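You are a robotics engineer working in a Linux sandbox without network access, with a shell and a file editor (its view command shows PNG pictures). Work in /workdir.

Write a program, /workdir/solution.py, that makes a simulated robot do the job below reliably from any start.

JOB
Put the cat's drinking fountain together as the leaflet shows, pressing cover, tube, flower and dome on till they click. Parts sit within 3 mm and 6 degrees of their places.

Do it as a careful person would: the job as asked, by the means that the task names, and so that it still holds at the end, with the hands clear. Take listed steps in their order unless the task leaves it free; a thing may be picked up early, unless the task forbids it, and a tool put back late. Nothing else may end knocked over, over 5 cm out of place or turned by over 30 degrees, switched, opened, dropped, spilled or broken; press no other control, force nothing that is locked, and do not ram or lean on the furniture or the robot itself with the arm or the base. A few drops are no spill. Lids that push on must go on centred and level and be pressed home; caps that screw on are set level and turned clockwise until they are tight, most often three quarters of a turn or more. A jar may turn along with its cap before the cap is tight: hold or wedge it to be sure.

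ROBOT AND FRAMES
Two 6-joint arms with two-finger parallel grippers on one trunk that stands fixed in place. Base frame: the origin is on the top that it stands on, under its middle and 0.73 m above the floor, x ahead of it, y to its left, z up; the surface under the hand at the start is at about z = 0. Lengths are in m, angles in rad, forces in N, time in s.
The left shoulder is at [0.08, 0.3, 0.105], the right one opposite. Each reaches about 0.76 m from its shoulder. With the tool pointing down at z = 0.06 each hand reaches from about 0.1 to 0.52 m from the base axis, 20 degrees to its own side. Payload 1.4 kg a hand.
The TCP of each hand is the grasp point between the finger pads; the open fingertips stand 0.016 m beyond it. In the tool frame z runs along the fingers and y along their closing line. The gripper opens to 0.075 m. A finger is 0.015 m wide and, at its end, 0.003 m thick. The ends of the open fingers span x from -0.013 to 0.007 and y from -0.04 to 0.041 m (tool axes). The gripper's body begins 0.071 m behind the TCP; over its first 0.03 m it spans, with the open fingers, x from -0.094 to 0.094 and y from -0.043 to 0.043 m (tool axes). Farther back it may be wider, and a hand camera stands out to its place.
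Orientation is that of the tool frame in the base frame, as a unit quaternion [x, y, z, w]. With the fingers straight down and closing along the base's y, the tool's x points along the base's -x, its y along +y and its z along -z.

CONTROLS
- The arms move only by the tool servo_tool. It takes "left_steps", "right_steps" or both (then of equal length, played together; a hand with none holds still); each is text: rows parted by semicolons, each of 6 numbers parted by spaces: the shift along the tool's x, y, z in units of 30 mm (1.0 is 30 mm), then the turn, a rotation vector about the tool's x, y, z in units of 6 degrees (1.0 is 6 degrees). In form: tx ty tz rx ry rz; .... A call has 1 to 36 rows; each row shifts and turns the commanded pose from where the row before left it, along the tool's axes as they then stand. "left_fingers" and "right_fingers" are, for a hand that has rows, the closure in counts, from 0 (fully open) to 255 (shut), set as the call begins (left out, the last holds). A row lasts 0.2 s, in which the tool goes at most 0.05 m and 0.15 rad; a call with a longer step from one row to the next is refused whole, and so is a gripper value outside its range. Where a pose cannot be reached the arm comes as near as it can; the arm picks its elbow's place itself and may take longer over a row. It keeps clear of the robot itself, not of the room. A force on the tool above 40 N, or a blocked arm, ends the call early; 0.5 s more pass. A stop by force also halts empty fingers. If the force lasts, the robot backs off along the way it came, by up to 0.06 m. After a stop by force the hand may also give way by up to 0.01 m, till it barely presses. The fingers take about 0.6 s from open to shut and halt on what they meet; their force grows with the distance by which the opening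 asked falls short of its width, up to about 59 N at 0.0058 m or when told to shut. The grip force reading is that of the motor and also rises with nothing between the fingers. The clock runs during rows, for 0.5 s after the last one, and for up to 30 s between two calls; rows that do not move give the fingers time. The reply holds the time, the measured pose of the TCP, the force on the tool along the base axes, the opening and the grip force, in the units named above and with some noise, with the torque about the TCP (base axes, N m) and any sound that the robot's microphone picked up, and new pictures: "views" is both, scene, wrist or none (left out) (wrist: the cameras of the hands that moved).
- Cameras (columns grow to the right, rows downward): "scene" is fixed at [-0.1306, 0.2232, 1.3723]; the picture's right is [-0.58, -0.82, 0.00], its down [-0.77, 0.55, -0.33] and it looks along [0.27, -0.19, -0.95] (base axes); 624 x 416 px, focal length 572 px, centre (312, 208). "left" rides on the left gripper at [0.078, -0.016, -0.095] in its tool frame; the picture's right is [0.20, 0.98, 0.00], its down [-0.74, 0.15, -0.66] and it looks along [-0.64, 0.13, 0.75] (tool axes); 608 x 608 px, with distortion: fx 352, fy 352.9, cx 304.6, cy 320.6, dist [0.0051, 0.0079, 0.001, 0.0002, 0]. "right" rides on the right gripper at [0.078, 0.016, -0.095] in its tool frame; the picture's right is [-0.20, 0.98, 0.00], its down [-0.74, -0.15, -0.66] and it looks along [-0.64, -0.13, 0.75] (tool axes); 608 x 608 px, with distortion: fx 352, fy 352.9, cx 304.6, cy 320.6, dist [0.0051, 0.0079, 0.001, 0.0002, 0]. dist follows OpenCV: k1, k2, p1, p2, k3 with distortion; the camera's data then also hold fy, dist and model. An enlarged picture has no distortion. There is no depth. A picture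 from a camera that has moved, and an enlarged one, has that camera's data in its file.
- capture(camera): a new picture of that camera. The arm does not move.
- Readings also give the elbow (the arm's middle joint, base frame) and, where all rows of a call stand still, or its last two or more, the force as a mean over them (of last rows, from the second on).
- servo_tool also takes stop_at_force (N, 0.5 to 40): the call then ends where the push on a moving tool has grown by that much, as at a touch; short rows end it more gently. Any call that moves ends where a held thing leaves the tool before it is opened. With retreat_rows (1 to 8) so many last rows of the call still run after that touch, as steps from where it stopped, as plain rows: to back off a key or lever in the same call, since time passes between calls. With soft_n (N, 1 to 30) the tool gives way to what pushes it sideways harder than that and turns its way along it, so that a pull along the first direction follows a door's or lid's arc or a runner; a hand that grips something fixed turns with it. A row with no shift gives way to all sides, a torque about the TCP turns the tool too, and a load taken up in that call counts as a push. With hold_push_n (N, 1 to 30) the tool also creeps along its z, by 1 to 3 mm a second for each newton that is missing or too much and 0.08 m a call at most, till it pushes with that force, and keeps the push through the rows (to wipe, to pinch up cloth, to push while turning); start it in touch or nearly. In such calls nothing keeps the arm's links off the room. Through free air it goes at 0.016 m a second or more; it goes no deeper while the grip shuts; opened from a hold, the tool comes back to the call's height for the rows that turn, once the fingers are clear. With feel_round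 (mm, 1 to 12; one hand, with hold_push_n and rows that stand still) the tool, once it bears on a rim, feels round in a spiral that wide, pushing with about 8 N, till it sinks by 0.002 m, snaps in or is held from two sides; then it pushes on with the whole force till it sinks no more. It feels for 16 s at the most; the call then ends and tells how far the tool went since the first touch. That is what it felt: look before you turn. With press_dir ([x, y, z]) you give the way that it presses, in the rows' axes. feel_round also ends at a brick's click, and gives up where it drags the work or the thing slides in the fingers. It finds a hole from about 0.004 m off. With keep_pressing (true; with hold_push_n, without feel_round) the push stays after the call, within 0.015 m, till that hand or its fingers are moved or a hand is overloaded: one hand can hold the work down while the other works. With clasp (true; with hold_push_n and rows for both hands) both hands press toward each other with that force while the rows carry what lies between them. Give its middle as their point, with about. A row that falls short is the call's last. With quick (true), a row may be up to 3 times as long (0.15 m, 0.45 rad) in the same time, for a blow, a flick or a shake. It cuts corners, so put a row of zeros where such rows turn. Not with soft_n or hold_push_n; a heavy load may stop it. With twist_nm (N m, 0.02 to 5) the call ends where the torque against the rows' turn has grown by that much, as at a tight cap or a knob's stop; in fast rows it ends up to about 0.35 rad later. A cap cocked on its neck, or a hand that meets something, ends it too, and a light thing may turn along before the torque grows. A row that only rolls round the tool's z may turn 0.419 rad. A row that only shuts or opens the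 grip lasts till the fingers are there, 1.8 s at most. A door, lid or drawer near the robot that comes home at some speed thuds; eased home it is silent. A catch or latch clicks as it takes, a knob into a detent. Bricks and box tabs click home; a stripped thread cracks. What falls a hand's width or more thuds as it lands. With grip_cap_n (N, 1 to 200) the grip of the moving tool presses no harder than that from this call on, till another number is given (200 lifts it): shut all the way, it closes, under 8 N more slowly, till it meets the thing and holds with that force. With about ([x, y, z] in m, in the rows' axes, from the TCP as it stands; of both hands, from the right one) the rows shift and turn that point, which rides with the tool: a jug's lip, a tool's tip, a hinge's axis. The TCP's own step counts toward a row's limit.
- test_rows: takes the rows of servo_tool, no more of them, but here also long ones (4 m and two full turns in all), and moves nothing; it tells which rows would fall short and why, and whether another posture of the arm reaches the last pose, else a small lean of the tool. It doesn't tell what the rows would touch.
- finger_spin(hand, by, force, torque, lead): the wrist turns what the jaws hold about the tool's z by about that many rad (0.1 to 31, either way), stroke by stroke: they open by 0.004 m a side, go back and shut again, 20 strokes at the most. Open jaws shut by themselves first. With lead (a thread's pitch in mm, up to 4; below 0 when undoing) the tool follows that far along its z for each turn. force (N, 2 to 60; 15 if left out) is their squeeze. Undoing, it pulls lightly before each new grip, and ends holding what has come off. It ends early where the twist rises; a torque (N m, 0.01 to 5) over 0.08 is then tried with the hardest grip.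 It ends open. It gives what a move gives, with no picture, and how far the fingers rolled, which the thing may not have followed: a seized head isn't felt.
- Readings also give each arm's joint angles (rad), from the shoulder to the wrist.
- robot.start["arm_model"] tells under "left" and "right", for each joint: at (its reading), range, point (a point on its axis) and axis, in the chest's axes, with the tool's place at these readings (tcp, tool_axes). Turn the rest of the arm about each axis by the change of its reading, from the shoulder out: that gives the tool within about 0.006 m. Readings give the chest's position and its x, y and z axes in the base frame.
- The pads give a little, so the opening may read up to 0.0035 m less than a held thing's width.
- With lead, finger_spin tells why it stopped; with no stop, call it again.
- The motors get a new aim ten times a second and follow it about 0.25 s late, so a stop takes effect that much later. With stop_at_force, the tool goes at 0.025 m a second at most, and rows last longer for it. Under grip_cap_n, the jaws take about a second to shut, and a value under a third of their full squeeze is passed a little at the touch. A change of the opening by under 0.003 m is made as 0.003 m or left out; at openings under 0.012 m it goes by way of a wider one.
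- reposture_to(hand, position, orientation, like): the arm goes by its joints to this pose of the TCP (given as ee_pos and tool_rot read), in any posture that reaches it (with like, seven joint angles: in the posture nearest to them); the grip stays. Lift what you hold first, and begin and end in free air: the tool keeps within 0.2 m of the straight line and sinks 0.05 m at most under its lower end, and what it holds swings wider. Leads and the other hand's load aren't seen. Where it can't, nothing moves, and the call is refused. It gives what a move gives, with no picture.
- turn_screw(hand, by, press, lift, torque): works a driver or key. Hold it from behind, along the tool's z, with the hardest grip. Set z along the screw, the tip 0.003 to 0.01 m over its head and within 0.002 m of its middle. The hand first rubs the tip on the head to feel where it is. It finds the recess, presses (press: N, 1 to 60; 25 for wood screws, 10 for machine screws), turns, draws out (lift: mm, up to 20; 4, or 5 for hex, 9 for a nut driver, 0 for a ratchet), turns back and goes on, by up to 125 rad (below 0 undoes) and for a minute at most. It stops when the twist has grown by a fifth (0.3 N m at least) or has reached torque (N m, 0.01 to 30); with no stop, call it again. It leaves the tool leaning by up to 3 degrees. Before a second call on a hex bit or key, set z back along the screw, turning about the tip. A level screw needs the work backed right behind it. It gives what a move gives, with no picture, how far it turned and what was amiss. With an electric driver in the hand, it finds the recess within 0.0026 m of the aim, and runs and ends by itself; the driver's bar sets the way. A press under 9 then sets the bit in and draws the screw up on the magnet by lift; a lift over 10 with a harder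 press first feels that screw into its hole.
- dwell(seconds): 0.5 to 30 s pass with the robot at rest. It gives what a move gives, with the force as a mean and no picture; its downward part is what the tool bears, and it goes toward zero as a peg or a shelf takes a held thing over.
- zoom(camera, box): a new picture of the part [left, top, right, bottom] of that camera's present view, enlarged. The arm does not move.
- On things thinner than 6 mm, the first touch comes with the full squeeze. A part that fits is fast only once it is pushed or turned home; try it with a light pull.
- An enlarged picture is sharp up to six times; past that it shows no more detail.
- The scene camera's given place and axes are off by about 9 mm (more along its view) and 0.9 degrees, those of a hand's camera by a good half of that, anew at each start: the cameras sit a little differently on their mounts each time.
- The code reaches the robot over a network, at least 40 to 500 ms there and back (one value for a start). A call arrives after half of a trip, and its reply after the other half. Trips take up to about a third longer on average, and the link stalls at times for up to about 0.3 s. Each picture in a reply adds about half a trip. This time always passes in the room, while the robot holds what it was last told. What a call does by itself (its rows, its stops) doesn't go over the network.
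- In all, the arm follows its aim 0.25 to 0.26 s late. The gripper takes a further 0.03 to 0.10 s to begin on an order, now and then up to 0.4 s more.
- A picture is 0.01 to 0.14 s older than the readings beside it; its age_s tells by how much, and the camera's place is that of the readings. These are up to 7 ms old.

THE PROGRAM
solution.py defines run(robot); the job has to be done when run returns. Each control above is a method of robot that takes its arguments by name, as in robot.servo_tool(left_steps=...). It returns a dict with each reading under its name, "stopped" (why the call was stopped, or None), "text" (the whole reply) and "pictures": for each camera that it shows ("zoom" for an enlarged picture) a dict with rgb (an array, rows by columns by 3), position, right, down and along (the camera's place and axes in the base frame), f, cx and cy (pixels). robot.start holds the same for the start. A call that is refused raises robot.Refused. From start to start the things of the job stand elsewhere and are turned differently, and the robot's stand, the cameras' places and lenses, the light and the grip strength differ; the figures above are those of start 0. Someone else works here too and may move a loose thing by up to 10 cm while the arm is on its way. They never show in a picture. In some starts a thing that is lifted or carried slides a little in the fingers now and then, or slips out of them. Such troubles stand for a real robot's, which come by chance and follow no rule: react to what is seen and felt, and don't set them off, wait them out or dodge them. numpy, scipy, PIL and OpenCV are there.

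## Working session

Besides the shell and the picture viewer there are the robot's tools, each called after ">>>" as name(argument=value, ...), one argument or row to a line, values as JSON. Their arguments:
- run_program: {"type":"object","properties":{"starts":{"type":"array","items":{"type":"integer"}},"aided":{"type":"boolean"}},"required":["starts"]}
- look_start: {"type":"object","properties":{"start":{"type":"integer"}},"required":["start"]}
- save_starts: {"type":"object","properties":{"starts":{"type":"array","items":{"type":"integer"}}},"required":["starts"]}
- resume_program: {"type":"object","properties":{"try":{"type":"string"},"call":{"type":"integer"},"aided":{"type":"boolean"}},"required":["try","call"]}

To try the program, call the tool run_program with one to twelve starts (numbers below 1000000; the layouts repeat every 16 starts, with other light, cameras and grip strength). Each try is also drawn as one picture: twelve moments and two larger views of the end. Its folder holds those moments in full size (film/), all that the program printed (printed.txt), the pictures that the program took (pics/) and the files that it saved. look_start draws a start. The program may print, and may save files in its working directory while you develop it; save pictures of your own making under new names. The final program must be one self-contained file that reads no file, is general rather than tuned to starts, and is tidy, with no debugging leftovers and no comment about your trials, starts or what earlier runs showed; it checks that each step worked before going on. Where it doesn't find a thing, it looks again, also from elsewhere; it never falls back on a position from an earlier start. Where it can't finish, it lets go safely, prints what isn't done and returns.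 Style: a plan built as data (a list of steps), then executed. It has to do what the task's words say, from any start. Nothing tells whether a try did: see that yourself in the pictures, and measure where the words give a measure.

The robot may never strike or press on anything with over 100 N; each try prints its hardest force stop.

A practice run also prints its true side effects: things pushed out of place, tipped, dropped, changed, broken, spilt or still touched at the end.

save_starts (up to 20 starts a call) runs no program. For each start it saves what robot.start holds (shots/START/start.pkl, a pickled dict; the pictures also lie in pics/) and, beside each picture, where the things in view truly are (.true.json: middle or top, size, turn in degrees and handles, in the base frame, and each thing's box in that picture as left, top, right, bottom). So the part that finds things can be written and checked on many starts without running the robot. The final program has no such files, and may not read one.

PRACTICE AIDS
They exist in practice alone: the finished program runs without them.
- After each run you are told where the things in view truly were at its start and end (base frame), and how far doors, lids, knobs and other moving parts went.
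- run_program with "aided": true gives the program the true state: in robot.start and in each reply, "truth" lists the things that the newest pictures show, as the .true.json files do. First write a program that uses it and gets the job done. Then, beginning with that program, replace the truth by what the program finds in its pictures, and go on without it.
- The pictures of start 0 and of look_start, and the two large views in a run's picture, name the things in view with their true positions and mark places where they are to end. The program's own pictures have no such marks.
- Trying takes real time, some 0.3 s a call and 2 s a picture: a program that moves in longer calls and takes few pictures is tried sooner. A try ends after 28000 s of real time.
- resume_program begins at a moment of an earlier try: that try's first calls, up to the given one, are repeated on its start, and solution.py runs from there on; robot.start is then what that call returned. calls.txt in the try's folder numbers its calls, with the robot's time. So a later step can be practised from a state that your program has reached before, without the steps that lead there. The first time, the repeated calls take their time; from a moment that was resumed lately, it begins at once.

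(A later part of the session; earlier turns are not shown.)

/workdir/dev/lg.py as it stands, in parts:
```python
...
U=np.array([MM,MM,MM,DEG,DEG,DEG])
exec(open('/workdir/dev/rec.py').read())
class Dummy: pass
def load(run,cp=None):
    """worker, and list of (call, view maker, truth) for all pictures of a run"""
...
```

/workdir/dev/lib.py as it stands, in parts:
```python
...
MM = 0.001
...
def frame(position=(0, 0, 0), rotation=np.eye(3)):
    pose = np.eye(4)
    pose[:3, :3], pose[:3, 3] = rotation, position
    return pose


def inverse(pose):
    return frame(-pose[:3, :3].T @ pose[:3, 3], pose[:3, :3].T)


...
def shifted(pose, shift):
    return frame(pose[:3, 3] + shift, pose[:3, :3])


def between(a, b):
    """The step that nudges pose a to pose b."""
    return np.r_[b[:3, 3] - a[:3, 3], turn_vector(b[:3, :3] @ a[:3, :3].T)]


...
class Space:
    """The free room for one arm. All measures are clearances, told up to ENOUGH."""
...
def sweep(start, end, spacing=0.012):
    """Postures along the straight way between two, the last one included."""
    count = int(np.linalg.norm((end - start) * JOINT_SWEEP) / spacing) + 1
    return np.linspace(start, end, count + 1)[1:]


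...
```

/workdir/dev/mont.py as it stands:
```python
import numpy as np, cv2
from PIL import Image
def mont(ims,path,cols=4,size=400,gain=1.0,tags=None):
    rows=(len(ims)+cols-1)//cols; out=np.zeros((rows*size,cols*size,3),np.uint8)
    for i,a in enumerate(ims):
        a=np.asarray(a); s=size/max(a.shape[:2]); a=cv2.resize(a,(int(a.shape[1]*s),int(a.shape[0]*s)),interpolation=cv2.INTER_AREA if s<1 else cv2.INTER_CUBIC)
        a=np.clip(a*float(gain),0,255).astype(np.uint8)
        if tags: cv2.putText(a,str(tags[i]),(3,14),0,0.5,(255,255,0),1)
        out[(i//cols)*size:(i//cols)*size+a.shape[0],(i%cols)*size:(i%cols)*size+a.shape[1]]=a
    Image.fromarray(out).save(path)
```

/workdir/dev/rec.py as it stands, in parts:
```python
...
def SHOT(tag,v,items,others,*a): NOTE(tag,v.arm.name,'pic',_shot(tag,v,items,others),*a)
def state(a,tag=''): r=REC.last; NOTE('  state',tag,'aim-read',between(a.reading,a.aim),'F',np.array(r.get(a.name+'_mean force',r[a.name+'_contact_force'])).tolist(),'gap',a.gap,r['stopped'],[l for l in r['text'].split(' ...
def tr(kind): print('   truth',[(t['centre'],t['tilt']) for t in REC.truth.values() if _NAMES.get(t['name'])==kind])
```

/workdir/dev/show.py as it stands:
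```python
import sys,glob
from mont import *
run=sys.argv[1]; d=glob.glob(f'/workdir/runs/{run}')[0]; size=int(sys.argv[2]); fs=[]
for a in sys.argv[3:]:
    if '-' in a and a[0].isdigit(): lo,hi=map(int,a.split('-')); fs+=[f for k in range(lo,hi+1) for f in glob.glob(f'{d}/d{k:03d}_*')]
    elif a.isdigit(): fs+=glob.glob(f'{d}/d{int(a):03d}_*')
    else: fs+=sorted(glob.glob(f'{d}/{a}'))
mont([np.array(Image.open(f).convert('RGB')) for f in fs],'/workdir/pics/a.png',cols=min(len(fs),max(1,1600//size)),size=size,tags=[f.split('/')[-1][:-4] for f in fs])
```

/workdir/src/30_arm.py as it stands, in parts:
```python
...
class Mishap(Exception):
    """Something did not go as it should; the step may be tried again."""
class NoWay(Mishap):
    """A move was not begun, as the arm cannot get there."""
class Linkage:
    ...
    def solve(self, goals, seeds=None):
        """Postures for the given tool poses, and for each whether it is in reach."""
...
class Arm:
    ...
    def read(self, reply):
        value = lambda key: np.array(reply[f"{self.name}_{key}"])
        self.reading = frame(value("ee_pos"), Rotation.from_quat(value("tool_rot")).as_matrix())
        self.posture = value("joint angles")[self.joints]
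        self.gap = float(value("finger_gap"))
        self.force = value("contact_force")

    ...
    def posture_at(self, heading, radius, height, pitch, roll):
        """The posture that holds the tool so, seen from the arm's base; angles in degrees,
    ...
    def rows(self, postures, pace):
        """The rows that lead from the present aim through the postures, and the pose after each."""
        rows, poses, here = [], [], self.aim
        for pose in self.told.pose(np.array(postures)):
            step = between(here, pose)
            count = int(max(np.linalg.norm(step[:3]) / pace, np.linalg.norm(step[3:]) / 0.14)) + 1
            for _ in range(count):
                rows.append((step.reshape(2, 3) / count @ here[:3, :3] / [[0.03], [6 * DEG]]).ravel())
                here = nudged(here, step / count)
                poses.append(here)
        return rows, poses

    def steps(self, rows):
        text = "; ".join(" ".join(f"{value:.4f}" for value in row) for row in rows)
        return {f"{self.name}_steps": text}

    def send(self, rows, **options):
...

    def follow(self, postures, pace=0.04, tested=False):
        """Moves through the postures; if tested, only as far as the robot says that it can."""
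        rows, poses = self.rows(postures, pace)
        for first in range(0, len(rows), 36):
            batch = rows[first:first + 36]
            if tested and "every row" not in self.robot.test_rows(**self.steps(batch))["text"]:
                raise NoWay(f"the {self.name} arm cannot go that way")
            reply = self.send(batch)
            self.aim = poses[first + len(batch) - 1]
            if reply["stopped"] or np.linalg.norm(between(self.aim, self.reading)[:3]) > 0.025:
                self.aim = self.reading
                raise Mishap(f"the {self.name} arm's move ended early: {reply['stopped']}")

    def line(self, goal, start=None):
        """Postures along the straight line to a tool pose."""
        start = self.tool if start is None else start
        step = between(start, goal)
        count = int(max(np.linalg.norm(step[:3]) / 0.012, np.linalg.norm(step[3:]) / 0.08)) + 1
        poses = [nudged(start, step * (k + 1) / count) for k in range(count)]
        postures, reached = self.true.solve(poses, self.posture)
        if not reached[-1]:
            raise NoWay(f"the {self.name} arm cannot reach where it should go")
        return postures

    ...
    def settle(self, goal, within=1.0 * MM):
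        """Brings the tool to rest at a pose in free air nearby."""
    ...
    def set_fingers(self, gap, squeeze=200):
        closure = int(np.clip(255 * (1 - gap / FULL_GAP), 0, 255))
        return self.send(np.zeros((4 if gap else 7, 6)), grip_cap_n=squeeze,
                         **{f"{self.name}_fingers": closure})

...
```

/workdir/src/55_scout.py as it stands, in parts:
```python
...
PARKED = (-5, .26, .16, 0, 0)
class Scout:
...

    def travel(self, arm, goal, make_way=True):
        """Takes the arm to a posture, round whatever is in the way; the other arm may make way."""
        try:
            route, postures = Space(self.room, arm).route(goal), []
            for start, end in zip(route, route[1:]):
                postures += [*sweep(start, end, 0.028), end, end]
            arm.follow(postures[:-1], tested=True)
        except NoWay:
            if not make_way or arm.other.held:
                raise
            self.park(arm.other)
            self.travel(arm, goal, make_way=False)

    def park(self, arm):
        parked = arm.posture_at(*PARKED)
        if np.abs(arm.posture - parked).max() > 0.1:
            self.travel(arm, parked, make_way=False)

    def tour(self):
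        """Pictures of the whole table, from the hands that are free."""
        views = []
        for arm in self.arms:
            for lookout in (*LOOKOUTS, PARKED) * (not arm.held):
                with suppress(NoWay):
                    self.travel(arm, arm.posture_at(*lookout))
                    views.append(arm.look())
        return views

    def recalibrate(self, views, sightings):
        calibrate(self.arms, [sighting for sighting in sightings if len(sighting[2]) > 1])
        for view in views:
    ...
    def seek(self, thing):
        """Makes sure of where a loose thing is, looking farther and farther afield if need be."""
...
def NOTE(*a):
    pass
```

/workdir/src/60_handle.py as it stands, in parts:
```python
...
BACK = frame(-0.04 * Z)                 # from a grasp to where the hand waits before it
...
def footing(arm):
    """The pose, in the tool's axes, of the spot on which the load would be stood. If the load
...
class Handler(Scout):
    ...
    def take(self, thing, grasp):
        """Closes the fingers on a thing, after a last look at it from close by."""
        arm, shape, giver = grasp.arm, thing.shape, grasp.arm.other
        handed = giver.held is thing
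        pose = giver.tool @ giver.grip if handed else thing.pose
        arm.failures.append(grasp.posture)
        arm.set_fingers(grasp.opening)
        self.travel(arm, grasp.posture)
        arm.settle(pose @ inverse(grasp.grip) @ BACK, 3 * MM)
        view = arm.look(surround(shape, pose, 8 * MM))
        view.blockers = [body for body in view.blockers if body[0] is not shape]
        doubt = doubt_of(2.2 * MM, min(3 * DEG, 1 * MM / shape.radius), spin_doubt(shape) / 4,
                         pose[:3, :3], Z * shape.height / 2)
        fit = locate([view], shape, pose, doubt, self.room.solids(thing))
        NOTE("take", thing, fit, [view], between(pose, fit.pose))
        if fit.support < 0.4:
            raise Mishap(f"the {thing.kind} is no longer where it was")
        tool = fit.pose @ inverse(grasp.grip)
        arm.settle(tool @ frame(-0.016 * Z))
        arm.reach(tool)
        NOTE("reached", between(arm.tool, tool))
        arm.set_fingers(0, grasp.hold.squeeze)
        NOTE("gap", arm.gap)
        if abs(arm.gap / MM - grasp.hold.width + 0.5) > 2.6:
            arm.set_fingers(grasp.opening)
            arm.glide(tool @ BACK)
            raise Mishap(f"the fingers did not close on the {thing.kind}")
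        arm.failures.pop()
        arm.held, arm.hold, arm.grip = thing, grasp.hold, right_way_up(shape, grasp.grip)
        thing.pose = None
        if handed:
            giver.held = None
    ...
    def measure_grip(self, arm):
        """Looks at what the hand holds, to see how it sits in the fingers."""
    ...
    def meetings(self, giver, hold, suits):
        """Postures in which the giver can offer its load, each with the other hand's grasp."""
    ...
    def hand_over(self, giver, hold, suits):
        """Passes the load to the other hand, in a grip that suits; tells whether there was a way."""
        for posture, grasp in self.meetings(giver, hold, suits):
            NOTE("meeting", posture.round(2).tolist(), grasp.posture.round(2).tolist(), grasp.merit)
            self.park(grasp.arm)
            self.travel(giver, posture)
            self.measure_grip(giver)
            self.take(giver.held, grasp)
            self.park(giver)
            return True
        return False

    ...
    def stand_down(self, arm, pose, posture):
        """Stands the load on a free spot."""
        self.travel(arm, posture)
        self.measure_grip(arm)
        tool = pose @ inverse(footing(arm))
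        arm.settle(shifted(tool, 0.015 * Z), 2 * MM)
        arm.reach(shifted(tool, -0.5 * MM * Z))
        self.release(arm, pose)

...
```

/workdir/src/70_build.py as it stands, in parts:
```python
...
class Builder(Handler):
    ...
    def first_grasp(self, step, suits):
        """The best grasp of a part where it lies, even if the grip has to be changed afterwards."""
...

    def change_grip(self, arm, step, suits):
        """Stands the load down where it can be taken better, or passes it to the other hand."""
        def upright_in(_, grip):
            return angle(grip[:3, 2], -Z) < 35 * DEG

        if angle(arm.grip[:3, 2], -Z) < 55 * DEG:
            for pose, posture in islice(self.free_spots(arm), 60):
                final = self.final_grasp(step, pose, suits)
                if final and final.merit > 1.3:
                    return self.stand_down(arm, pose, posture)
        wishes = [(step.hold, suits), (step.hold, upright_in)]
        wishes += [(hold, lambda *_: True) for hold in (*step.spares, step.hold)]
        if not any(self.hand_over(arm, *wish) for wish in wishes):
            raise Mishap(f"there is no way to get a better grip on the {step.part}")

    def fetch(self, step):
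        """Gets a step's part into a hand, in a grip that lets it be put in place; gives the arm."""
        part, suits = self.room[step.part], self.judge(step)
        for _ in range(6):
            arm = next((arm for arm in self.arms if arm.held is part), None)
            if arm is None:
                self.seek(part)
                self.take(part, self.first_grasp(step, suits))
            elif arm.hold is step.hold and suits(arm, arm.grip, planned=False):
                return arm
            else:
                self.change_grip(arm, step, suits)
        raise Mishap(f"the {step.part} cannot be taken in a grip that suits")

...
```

```bash
cd /workdir && python - <<'E'
s=open('/workdir/src/30_arm.py').read()
s=s.replace("count = int(max(np.linalg.norm(step[:3]) / pace, np.linalg.norm(step[3:]) / 0.14)) + 1","count = int(max(np.linalg.norm(step[:3]), np.linalg.norm(step[3:]) / 3.5) / pace) + 1")
a=s.index("    def follow("); b=s.index("    def line(")
s=s[:a]+'''    def test(self, postures):
        """Asks the robot whether it could go through the postures."""
        rows = self.rows(postures, 0.2)[0]
        if len(rows) > 36 or "every row" not in self.robot.test_rows(**self.steps(rows))["text"]:
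            raise NoWay(f"the {self.name} arm cannot go that way")

    def follow(self, postures):
        """Moves through the postures."""
        rows, poses = self.rows(postures, 0.04)
        for first in range(0, len(rows), 36):
            reply = self.send(rows[first:first + 36])
            self.aim = poses[first:first + 36][-1]
            short = np.linalg.norm(between(self.aim, self.reading)[:3]) > 0.025
            if short or reply["stopped"] or "out of reach" in reply["text"]:
                self.aim = self.reading
            if short or reply["stopped"]:
                raise Mishap(f"the {self.name} arm's move ended early ({reply['stopped']})")

'''+s[b:]
open('/workdir/src/30_arm.py','w').write(s)
s=open('/workdir/src/55_scout.py').read()
a=s.index("    def travel("); b=s.index("    def park(")
s=s[:a]+'''    def travel(self, arm, goal, onward=(), make_way=True):
        """Takes the arm to a posture, round whatever is in the way, provided that it could go on
        from there to the onward tool poses. The other arm may make way."""
        try:
            route = Space(self.room, arm).route(goal)
            legs = list(zip(route, route[1:]))
            arm.test([*(posture for leg in legs for posture in sweep(*leg, 0.05)),
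                      *(arm.true.solve(tool, goal)[0][0] for tool in onward)])
        except NoWay:
            if not make_way or arm.other.held or self.parked(arm.other):
                raise
            self.park(arm.other)
            return self.travel(arm, goal, onward, make_way=False)
        arm.follow([posture for leg in legs for posture in (*sweep(*leg, 0.028), leg[1], leg[1])][:-1])

    def parked(self, arm):
        return np.abs(arm.posture - arm.posture_at(*PARKED)).max() < 0.1

    def park(self, arm):
        if not self.parked(arm):
            self.travel(arm, arm.posture_at(*PARKED), make_way=False)

'''+s[s.index("    def tour("):]
open('/workdir/src/55_scout.py','w').write(s)
s=open('/workdir/src/60_handle.py').read()
s=s.replace('''        self.travel(arm, grasp.posture)
        arm.settle(pose @ inverse(grasp.grip) @ BACK, 3 * MM)
''','''        tool = pose @ inverse(grasp.grip)
        self.travel(arm, grasp.posture, [tool @ frame(0.002 * Z), shifted(tool, 0.025 * Z * (not handed))])
        arm.settle(tool @ BACK, 3 * MM)
''')
s=s.replace('''        arm.set_fingers(0, grasp.hold.squeeze)
        NOTE("gap", arm.gap)
''','''        if np.linalg.norm(between(arm.tool, tool)[:3]) < 3 * MM:
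            arm.set_fingers(0, grasp.hold.squeeze)
        NOTE("gap", arm.gap)
''')
s=s.replace('''            self.park(grasp.arm)
            self.travel(giver, posture)
            self.measure_grip(giver)
            self.take(giver.held, grasp)
            self.park(giver)
            return True
''','''            with suppress(NoWay):
                self.park(grasp.arm)
                self.travel(giver, posture)
                self.measure_grip(giver)
                self.take(giver.held, grasp)
                return True
''')
s=s.replace("for posture, grasp in self.meetings(giver, hold, suits):","for posture, grasp in islice(self.meetings(giver, hold, suits), 0, 40, 4):")
s=s.replace('''        self.travel(arm, posture)
        self.measure_grip(arm)
        tool = pose @ inverse(footing(arm))
''','''        self.travel(arm, posture, [pose @ inverse(footing(arm))])
        self.measure_grip(arm)
        tool = pose @ inverse(footing(arm))
''')
open('/workdir/src/60_handle.py','w').write(s)
s=open('/workdir/src/70_build.py').read()
s=s.replace('''                self.seek(part)
                self.take(part, self.first_grasp(step, suits))
''','''                self.seek(part)
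                self.pick_up(step, suits)
''')
s=s.replace('''    def change_grip(''','''    def pick_up(self, step, suits):
        """Picks a part up with the best grasp that the arms have a way to."""
        for _ in range(25):
            with suppress(NoWay):
                return self.take(self.room[step.part], self.first_grasp(step, suits))
        raise Mishap(f"there is no way to the {step.part}")

    def change_grip(''')
s=s.replace('''                    return self.stand_down(arm, pose, posture)
''','''                    with suppress(NoWay):
                        return self.stand_down(arm, pose, posture)
''')
open('/workdir/src/70_build.py','w').write(s)
s=open('/workdir/src/30_arm.py').read()
s=s.replace('raise NoWay(f"the {self.name} arm cannot reach','raise Mishap(f"the {self.name} arm cannot reach')
open('/workdir/src/30_arm.py','w').write(s)
s=open('/workdir/dev/rec.py').read()
s=s.replace("if not l.startswith(('left','right','chest','time'))]","if not l.startswith(('left_','right_','chest','time')) and 'joints allow' not in l and l.strip()]")
open('/workdir/dev/rec.py','w').write(s)
E
./build.sh dev/rec.py dev/x3.py
```

```text
(no output)
```

>>> resume_program(
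  try="017_start1",
  call=242,
  aided=true,
)

```text
start 1: the program ran to its end; ended at 556 s after 84 calls; force stops 0; side effects: wf pump is still touched; wf cover is still touched; picture: runs/022_start1/film.png
truly, at the start (base frame, m): cordless pump middle [0.263, 0.215, 0.024], turned 132.0 degrees; impeller middle [0.241, -0.109, 0.021], turned 37.0 degrees; foam ring middle [0.106, -0.119, 0.01], turned 18.0 degrees; filter dish middle [0.449, 0.222, 0.022], turned -22.0 degrees; carbon filter middle [0.243, 0.307, 0.019], turned 90.0 degrees; carbon filter middle [0.243, -0.337, 0.019], turned -90.0 degrees; drinking plate middle [0.4, -0.225, 0.021], turned -90.0 degrees; impeller cover middle [0.154, -0.246, 0.018], turned 13.0 degrees; riser tube middle [0.129, 0.225, 0.008], turned -100.0 degrees; flower spout middle [0.094, 0.08, 0.013], turned 105.0 degrees; flower dome middle [0.275, -0.22, 0.018], turned 74.0 degrees; fountain leaflet middle [0.632, -0.186, 0.133], turned -91.0 degrees; fountain basin middle [0.375, -0.015, 0.047], turned -90.0 degrees; drying board middle [0.33, -0.015, 0.012], turned -90.0 degrees; linen napkin middle [0.568, -0.602, 0.131], its own corners [[0.735, -0.441, 0.132], [0.431, -0.437, 0.134], [0.413, -0.744, 0.131], [0.718, -0.749, 0.131]], 100% lying open; badge stand leaflet middle [0.175, -0.309, -0.207], turned -180.0 degrees
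truly, at the end (base frame, m): cordless pump middle [0.376, -0.016, 0.031], turned 83.0 degrees; impeller middle [0.376, -0.016, 0.041], turned -49.0 degrees; foam ring middle [0.106, -0.119, 0.01], turned 18.0 degrees; filter dish middle [0.449, 0.222, 0.022], turned -22.0 degrees; carbon filter middle [0.243, 0.307, 0.019], turned 90.0 degrees; carbon filter middle [0.243, -0.337, 0.019], turned -90.0 degrees; drinking plate middle [0.4, -0.225, 0.021], turned -90.0 degrees; impeller cover middle [0.375, -0.016, 0.055], turned -95.0 degrees; riser tube middle [0.129, 0.225, 0.008], turned -100.0 degrees; flower spout middle [0.094, 0.08, 0.013], turned 105.0 degrees; flower dome middle [0.275, -0.22, 0.018], turned 74.0 degrees; fountain basin middle [0.375, -0.015, 0.047], turned -90.0 degrees; drying board middle [0.33, -0.015, 0.012], turned -90.0 degrees; fountain leaflet middle [0.632, -0.186, 0.133], turned -91.0 degrees
ic 7 [ 1.1 -0.7 -0.5 -0.1  0.   0. ]
merit [np.float64(0.002157672342016602), np.float64(1.0)]
#311 t537 compare right pic 8 0.8 155.9191 0.6 189.9337 [ 1.7 -1.8 -0.1] [ 2.8 -3.4 -0.7  0.4 -0.1 -0. ]
#312 t537 compare left pic 9 0.8 286.5832 0.76 185.3225 [ 1.2 -1.4 -1.2] [ 2.7 -2.6 -0.5  0.1  0.  -0. ]
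#312 t537 change [ 2.6 -2.6 -1.4  0.2  0.2 -0. ] [-2.   2.5  1.9 -0.4 -0.  -0. ]
#314 t540 compare right pic 10 0.79 159.0807 0.65 195.5898 [ 1.8 -1.6 -0.2] [ 2.3 -2.6 -1.7  0.4  0.   0. ]
#315 t540 compare left pic 11 0.78 289.0776 0.78 172.0172 [ 1.  -1.4 -1.5] [ 2.2 -2.  -1.3  0.2  0.1  0. ]
#315 t540 change [-0.2  0.2 -0.4  0.  -0.1  0. ] [-0.5 -0.   1.9 -0.   0.1  0. ]
CHECKPOINT cover over call 315
#316 t542 down [ 0.1 -0.2 -1.3 -0.   0.1 -0. ]
#316 t542   state  aim-read [-0.2 -0.3 -1.2 -0.3  0.  -0.1] F [7.6, -7.1, 4.9] gap 0.032 None []
#317 t542 compare right pic 12 0.87 152.4616 0.53 118.4353 [ 1.7 -2.4  0.2] [ 2.5 -3.4 -1.3 -0.2 -0.2  0. ]
   truth [([0.375, -0.015, 0.056], 0)]
#318 t544 down [-0.3 -0.4 -1.   0.3  0.3 -0.1]
#318 t544   state  aim-read [-0.5 -0.6 -5.9  0.   0.3 -0.2] F [7.9, -6.1, 5.7] gap 0.032 None []
#319 t544 down [-0.2 -0.4 -0.3  0.4  0.5 -0.1]
#319 t544   state  aim-read [ -0.5  -0.5 -10.3   0.1   0.4  -0.2] F [5.0, -6.4, 6.2] gap 0.032 None []
#320 t544 compare right pic 13 0.88 149.6234 0.57 106.5504 [ 1.6 -2.   0. ] [ 2.2 -3.3 -0.5  0.1 -0.1  0. ]
   truth [([0.375, -0.015, 0.056], 1)]
CHECKPOINT cover down call 320
#321 t548 press 10 [ 0.   0.1  0.9  1.5  1.4 -0. ]
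#321 t548   state  aim-read [-0.2 -0.  -9.3  1.3  1.4 -0.1] F [3.99, -4.18, 10.31] gap 0.032 None []
#322 t548 compare right pic 14 0.89 149.2164 0.61 96.3137 [ 1.4 -1.7  0.2] [ 2.1 -2.4  0.5  1.7  0.5  0. ]
   truth [([0.375, -0.015, 0.056], 1)]
   truth [([0.375, -0.015, 0.047], 0)]
#323 t552 press 20 [-0.1  1.4  7.1  3.1  2.8 -0.2]
#323 t552   state  aim-read [-0.3  1.3 -3.4  2.8  2.7 -0.3] F [0.54, -0.48, 17.6] gap 0.0322 None ['heard: snap']
#324 t552 compare right pic 15 0.89 116.0034 0.69 92.7747 [ 0.8 -1.2  0.3] [ 1.4 -0.2  5.4  3.5  2.3  0. ]
   truth [([0.375, -0.016, 0.055], 0)]
   truth [([0.375, -0.015, 0.047], 0)]
#325 t556 press 30 [ 0.5  1.9 13.2  3.8  3.4 -0.2]
#325 t556   state  aim-read [ 0.4  1.9  2.5  3.6  3.3 -0.3] F [-2.77, 3.44, 27.08] gap 0.0322 None []
#326 t556 compare right pic 16 0.87 61.6298 0.53 95.6736 [ 0.7  0.3 -0.4] [ 2.2  1.6 10.4  4.   2.6  0.1]
   truth [([0.375, -0.016, 0.055], 1)]
   truth [([0.375, -0.015, 0.047], 0)]
```

```bash
cd /workdir; head -14 runs/022_start1/printed.txt | cut -c1-150; python - <<'E'
import pickle
log=pickle.load(open('runs/022_start1/log.pkl','rb'))
for i in (323,325): print(log[i-242][2]['text'],'\n')
E
cd dev; python show.py '022_*' 500 13 15 16
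```

```text
#249 t406 inspect cover sup 0.83 n310 err[ 0.3 -0.7 -0.2] tilt 23.2/23 pic 1
#266 t445 take cover sup 0.89 n396 err[-1.8 -0.7  3.5] tilt 23.3/23 pic 2 [-2.1 -0.   3.7 -0.2 -0.1 -0.1]
#271 t453 reached [ 0.4  0.3  0.2  0.1 -0.2 -0. ]
#272 t456 gap 0.0085
#274 t458 grip cover sup 0.86 n283 err[-2.8 -0.4  4.5] tilt 22.2/22 pic 3 [ 1.2 -0.3  1.2 -0.5  0.3 -0.7]
#277 t468 grip cover sup 0.83 n283 err[-0.7  0.1  1.6] tilt 11.7/12 pic 4 [-0.1  0.   0.1  0.   0.2  0.1]
#290 t488 inspect cover sup 0.83 n340 err[1.6 0.3 0.7] tilt 0.3/0 pic 5
#295 t502 take cover sup 0.82 n354 err[ 0.4 -0.   0.6] tilt 0.1/0 pic 6 [-1.2 -0.3 -0.1  0.3 -0.  -0. ]
#298 t506 reached [ 0.  -0.5  0.   0.1  0.   0.1]
#299 t509 gap 0.032
#301 t511 grip cover sup 0.81 n287 err[ 0.2 -0.6  0.5] tilt 0.4/0 pic 7 [ 1.1 -0.7 -0.5 -0.1  0.   0. ]
merit [np.float64(0.002157672342016602), np.float64(1.0)]
#311 t537 compare right pic 8 0.8 155.9191 0.6 189.9337 [ 1.7 -1.8 -0.1] [ 2.8 -3.4 -0.7  0.4 -0.1 -0. ]
#312 t537 compare left pic 9 0.8 286.5832 0.76 185.3225 [ 1.2 -1.4 -1.2] [ 2.7 -2.6 -0.5  0.1  0.  -0. ]
time: 552.4
left_ee_pos: [0.3708, -0.0216, 0.0625]
left_tool_rot: [0.521, 0.838, -0.08, 0.14]
left_contact_force: [-0.7, 1.0, 20.2]
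left_mean force: [0.54, -0.48, 17.6]
left_ft_torque: [0.23, 0.31, 0.0]
left_finger_gap: 0.0322
left_grip_force: 21.4
left_joint angles: [0.799, 0.569, 0.0, 1.333, 0.929, 1.485, -0.3]
left_elbow: [0.173, 0.184, 0.328]
right_ee_pos: [0.3023, -0.1085, 0.1531]
right_tool_rot: [0.877, -0.293, 0.154, -0.348]
right_contact_force: [1.5, 0.8, 0.6]
right_mean force: [1.38, 1.17, 1.24]
right_ft_torque: [0.0, 0.03, -0.06]
right_finger_gap: 0.0236
right_grip_force: 0.2
right_joint angles: [0.798, -0.557, 0.0, 2.4, 0.518, 1.546, -1.689]
right_elbow: [-0.0231, -0.3848, 0.3289]
left joints allow a turn about the tool's z of: [1.745, -2.443]
chest position: [0.0, -0.0001, 0.105]
chest axes: [[1.0, 0.0, 0.0002], [0.0, 1.0, 0.0], [-0.0002, 0.0, 1.0]]
heard: snap 

time: 556.3
left_ee_pos: [0.3701, -0.0222, 0.0566]
left_tool_rot: [0.52, 0.837, -0.083, 0.148]
left_contact_force: [-4.5, 4.4, 28.8]
left_mean force: [-2.77, 3.44, 27.08]
left_ft_torque: [0.26, 0.46, -0.05]
left_finger_gap: 0.0322
left_grip_force: 21.8
left_joint angles: [0.801, 0.553, 0.0, 1.381, 0.878, 1.482, -0.297]
left_elbow: [0.171, 0.186, 0.3301]
right_ee_pos: [0.3022, -0.1085, 0.153]
right_tool_rot: [0.877, -0.293, 0.154, -0.348]
right_contact_force: [0.9, 0.6, 1.3]
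right_mean force: [1.54, 1.06, 1.17]
right_ft_torque: [-0.01, 0.04, -0.07]
right_finger_gap: 0.0236
right_grip_force: 0.2
right_joint angles: [0.798, -0.557, 0.0, 2.4, 0.517, 1.546, -1.689]
right_elbow: [-0.0231, -0.3848, 0.3289]
left joints allow a turn about the tool's z of: [1.745, -2.443]
chest position: [0.0, -0.0001, 0.105]
chest axes: [[1.0, 0.0, 0.0003], [0.0, 1.0, 0.0], [-0.0003, 0.0, 1.0]] 
```

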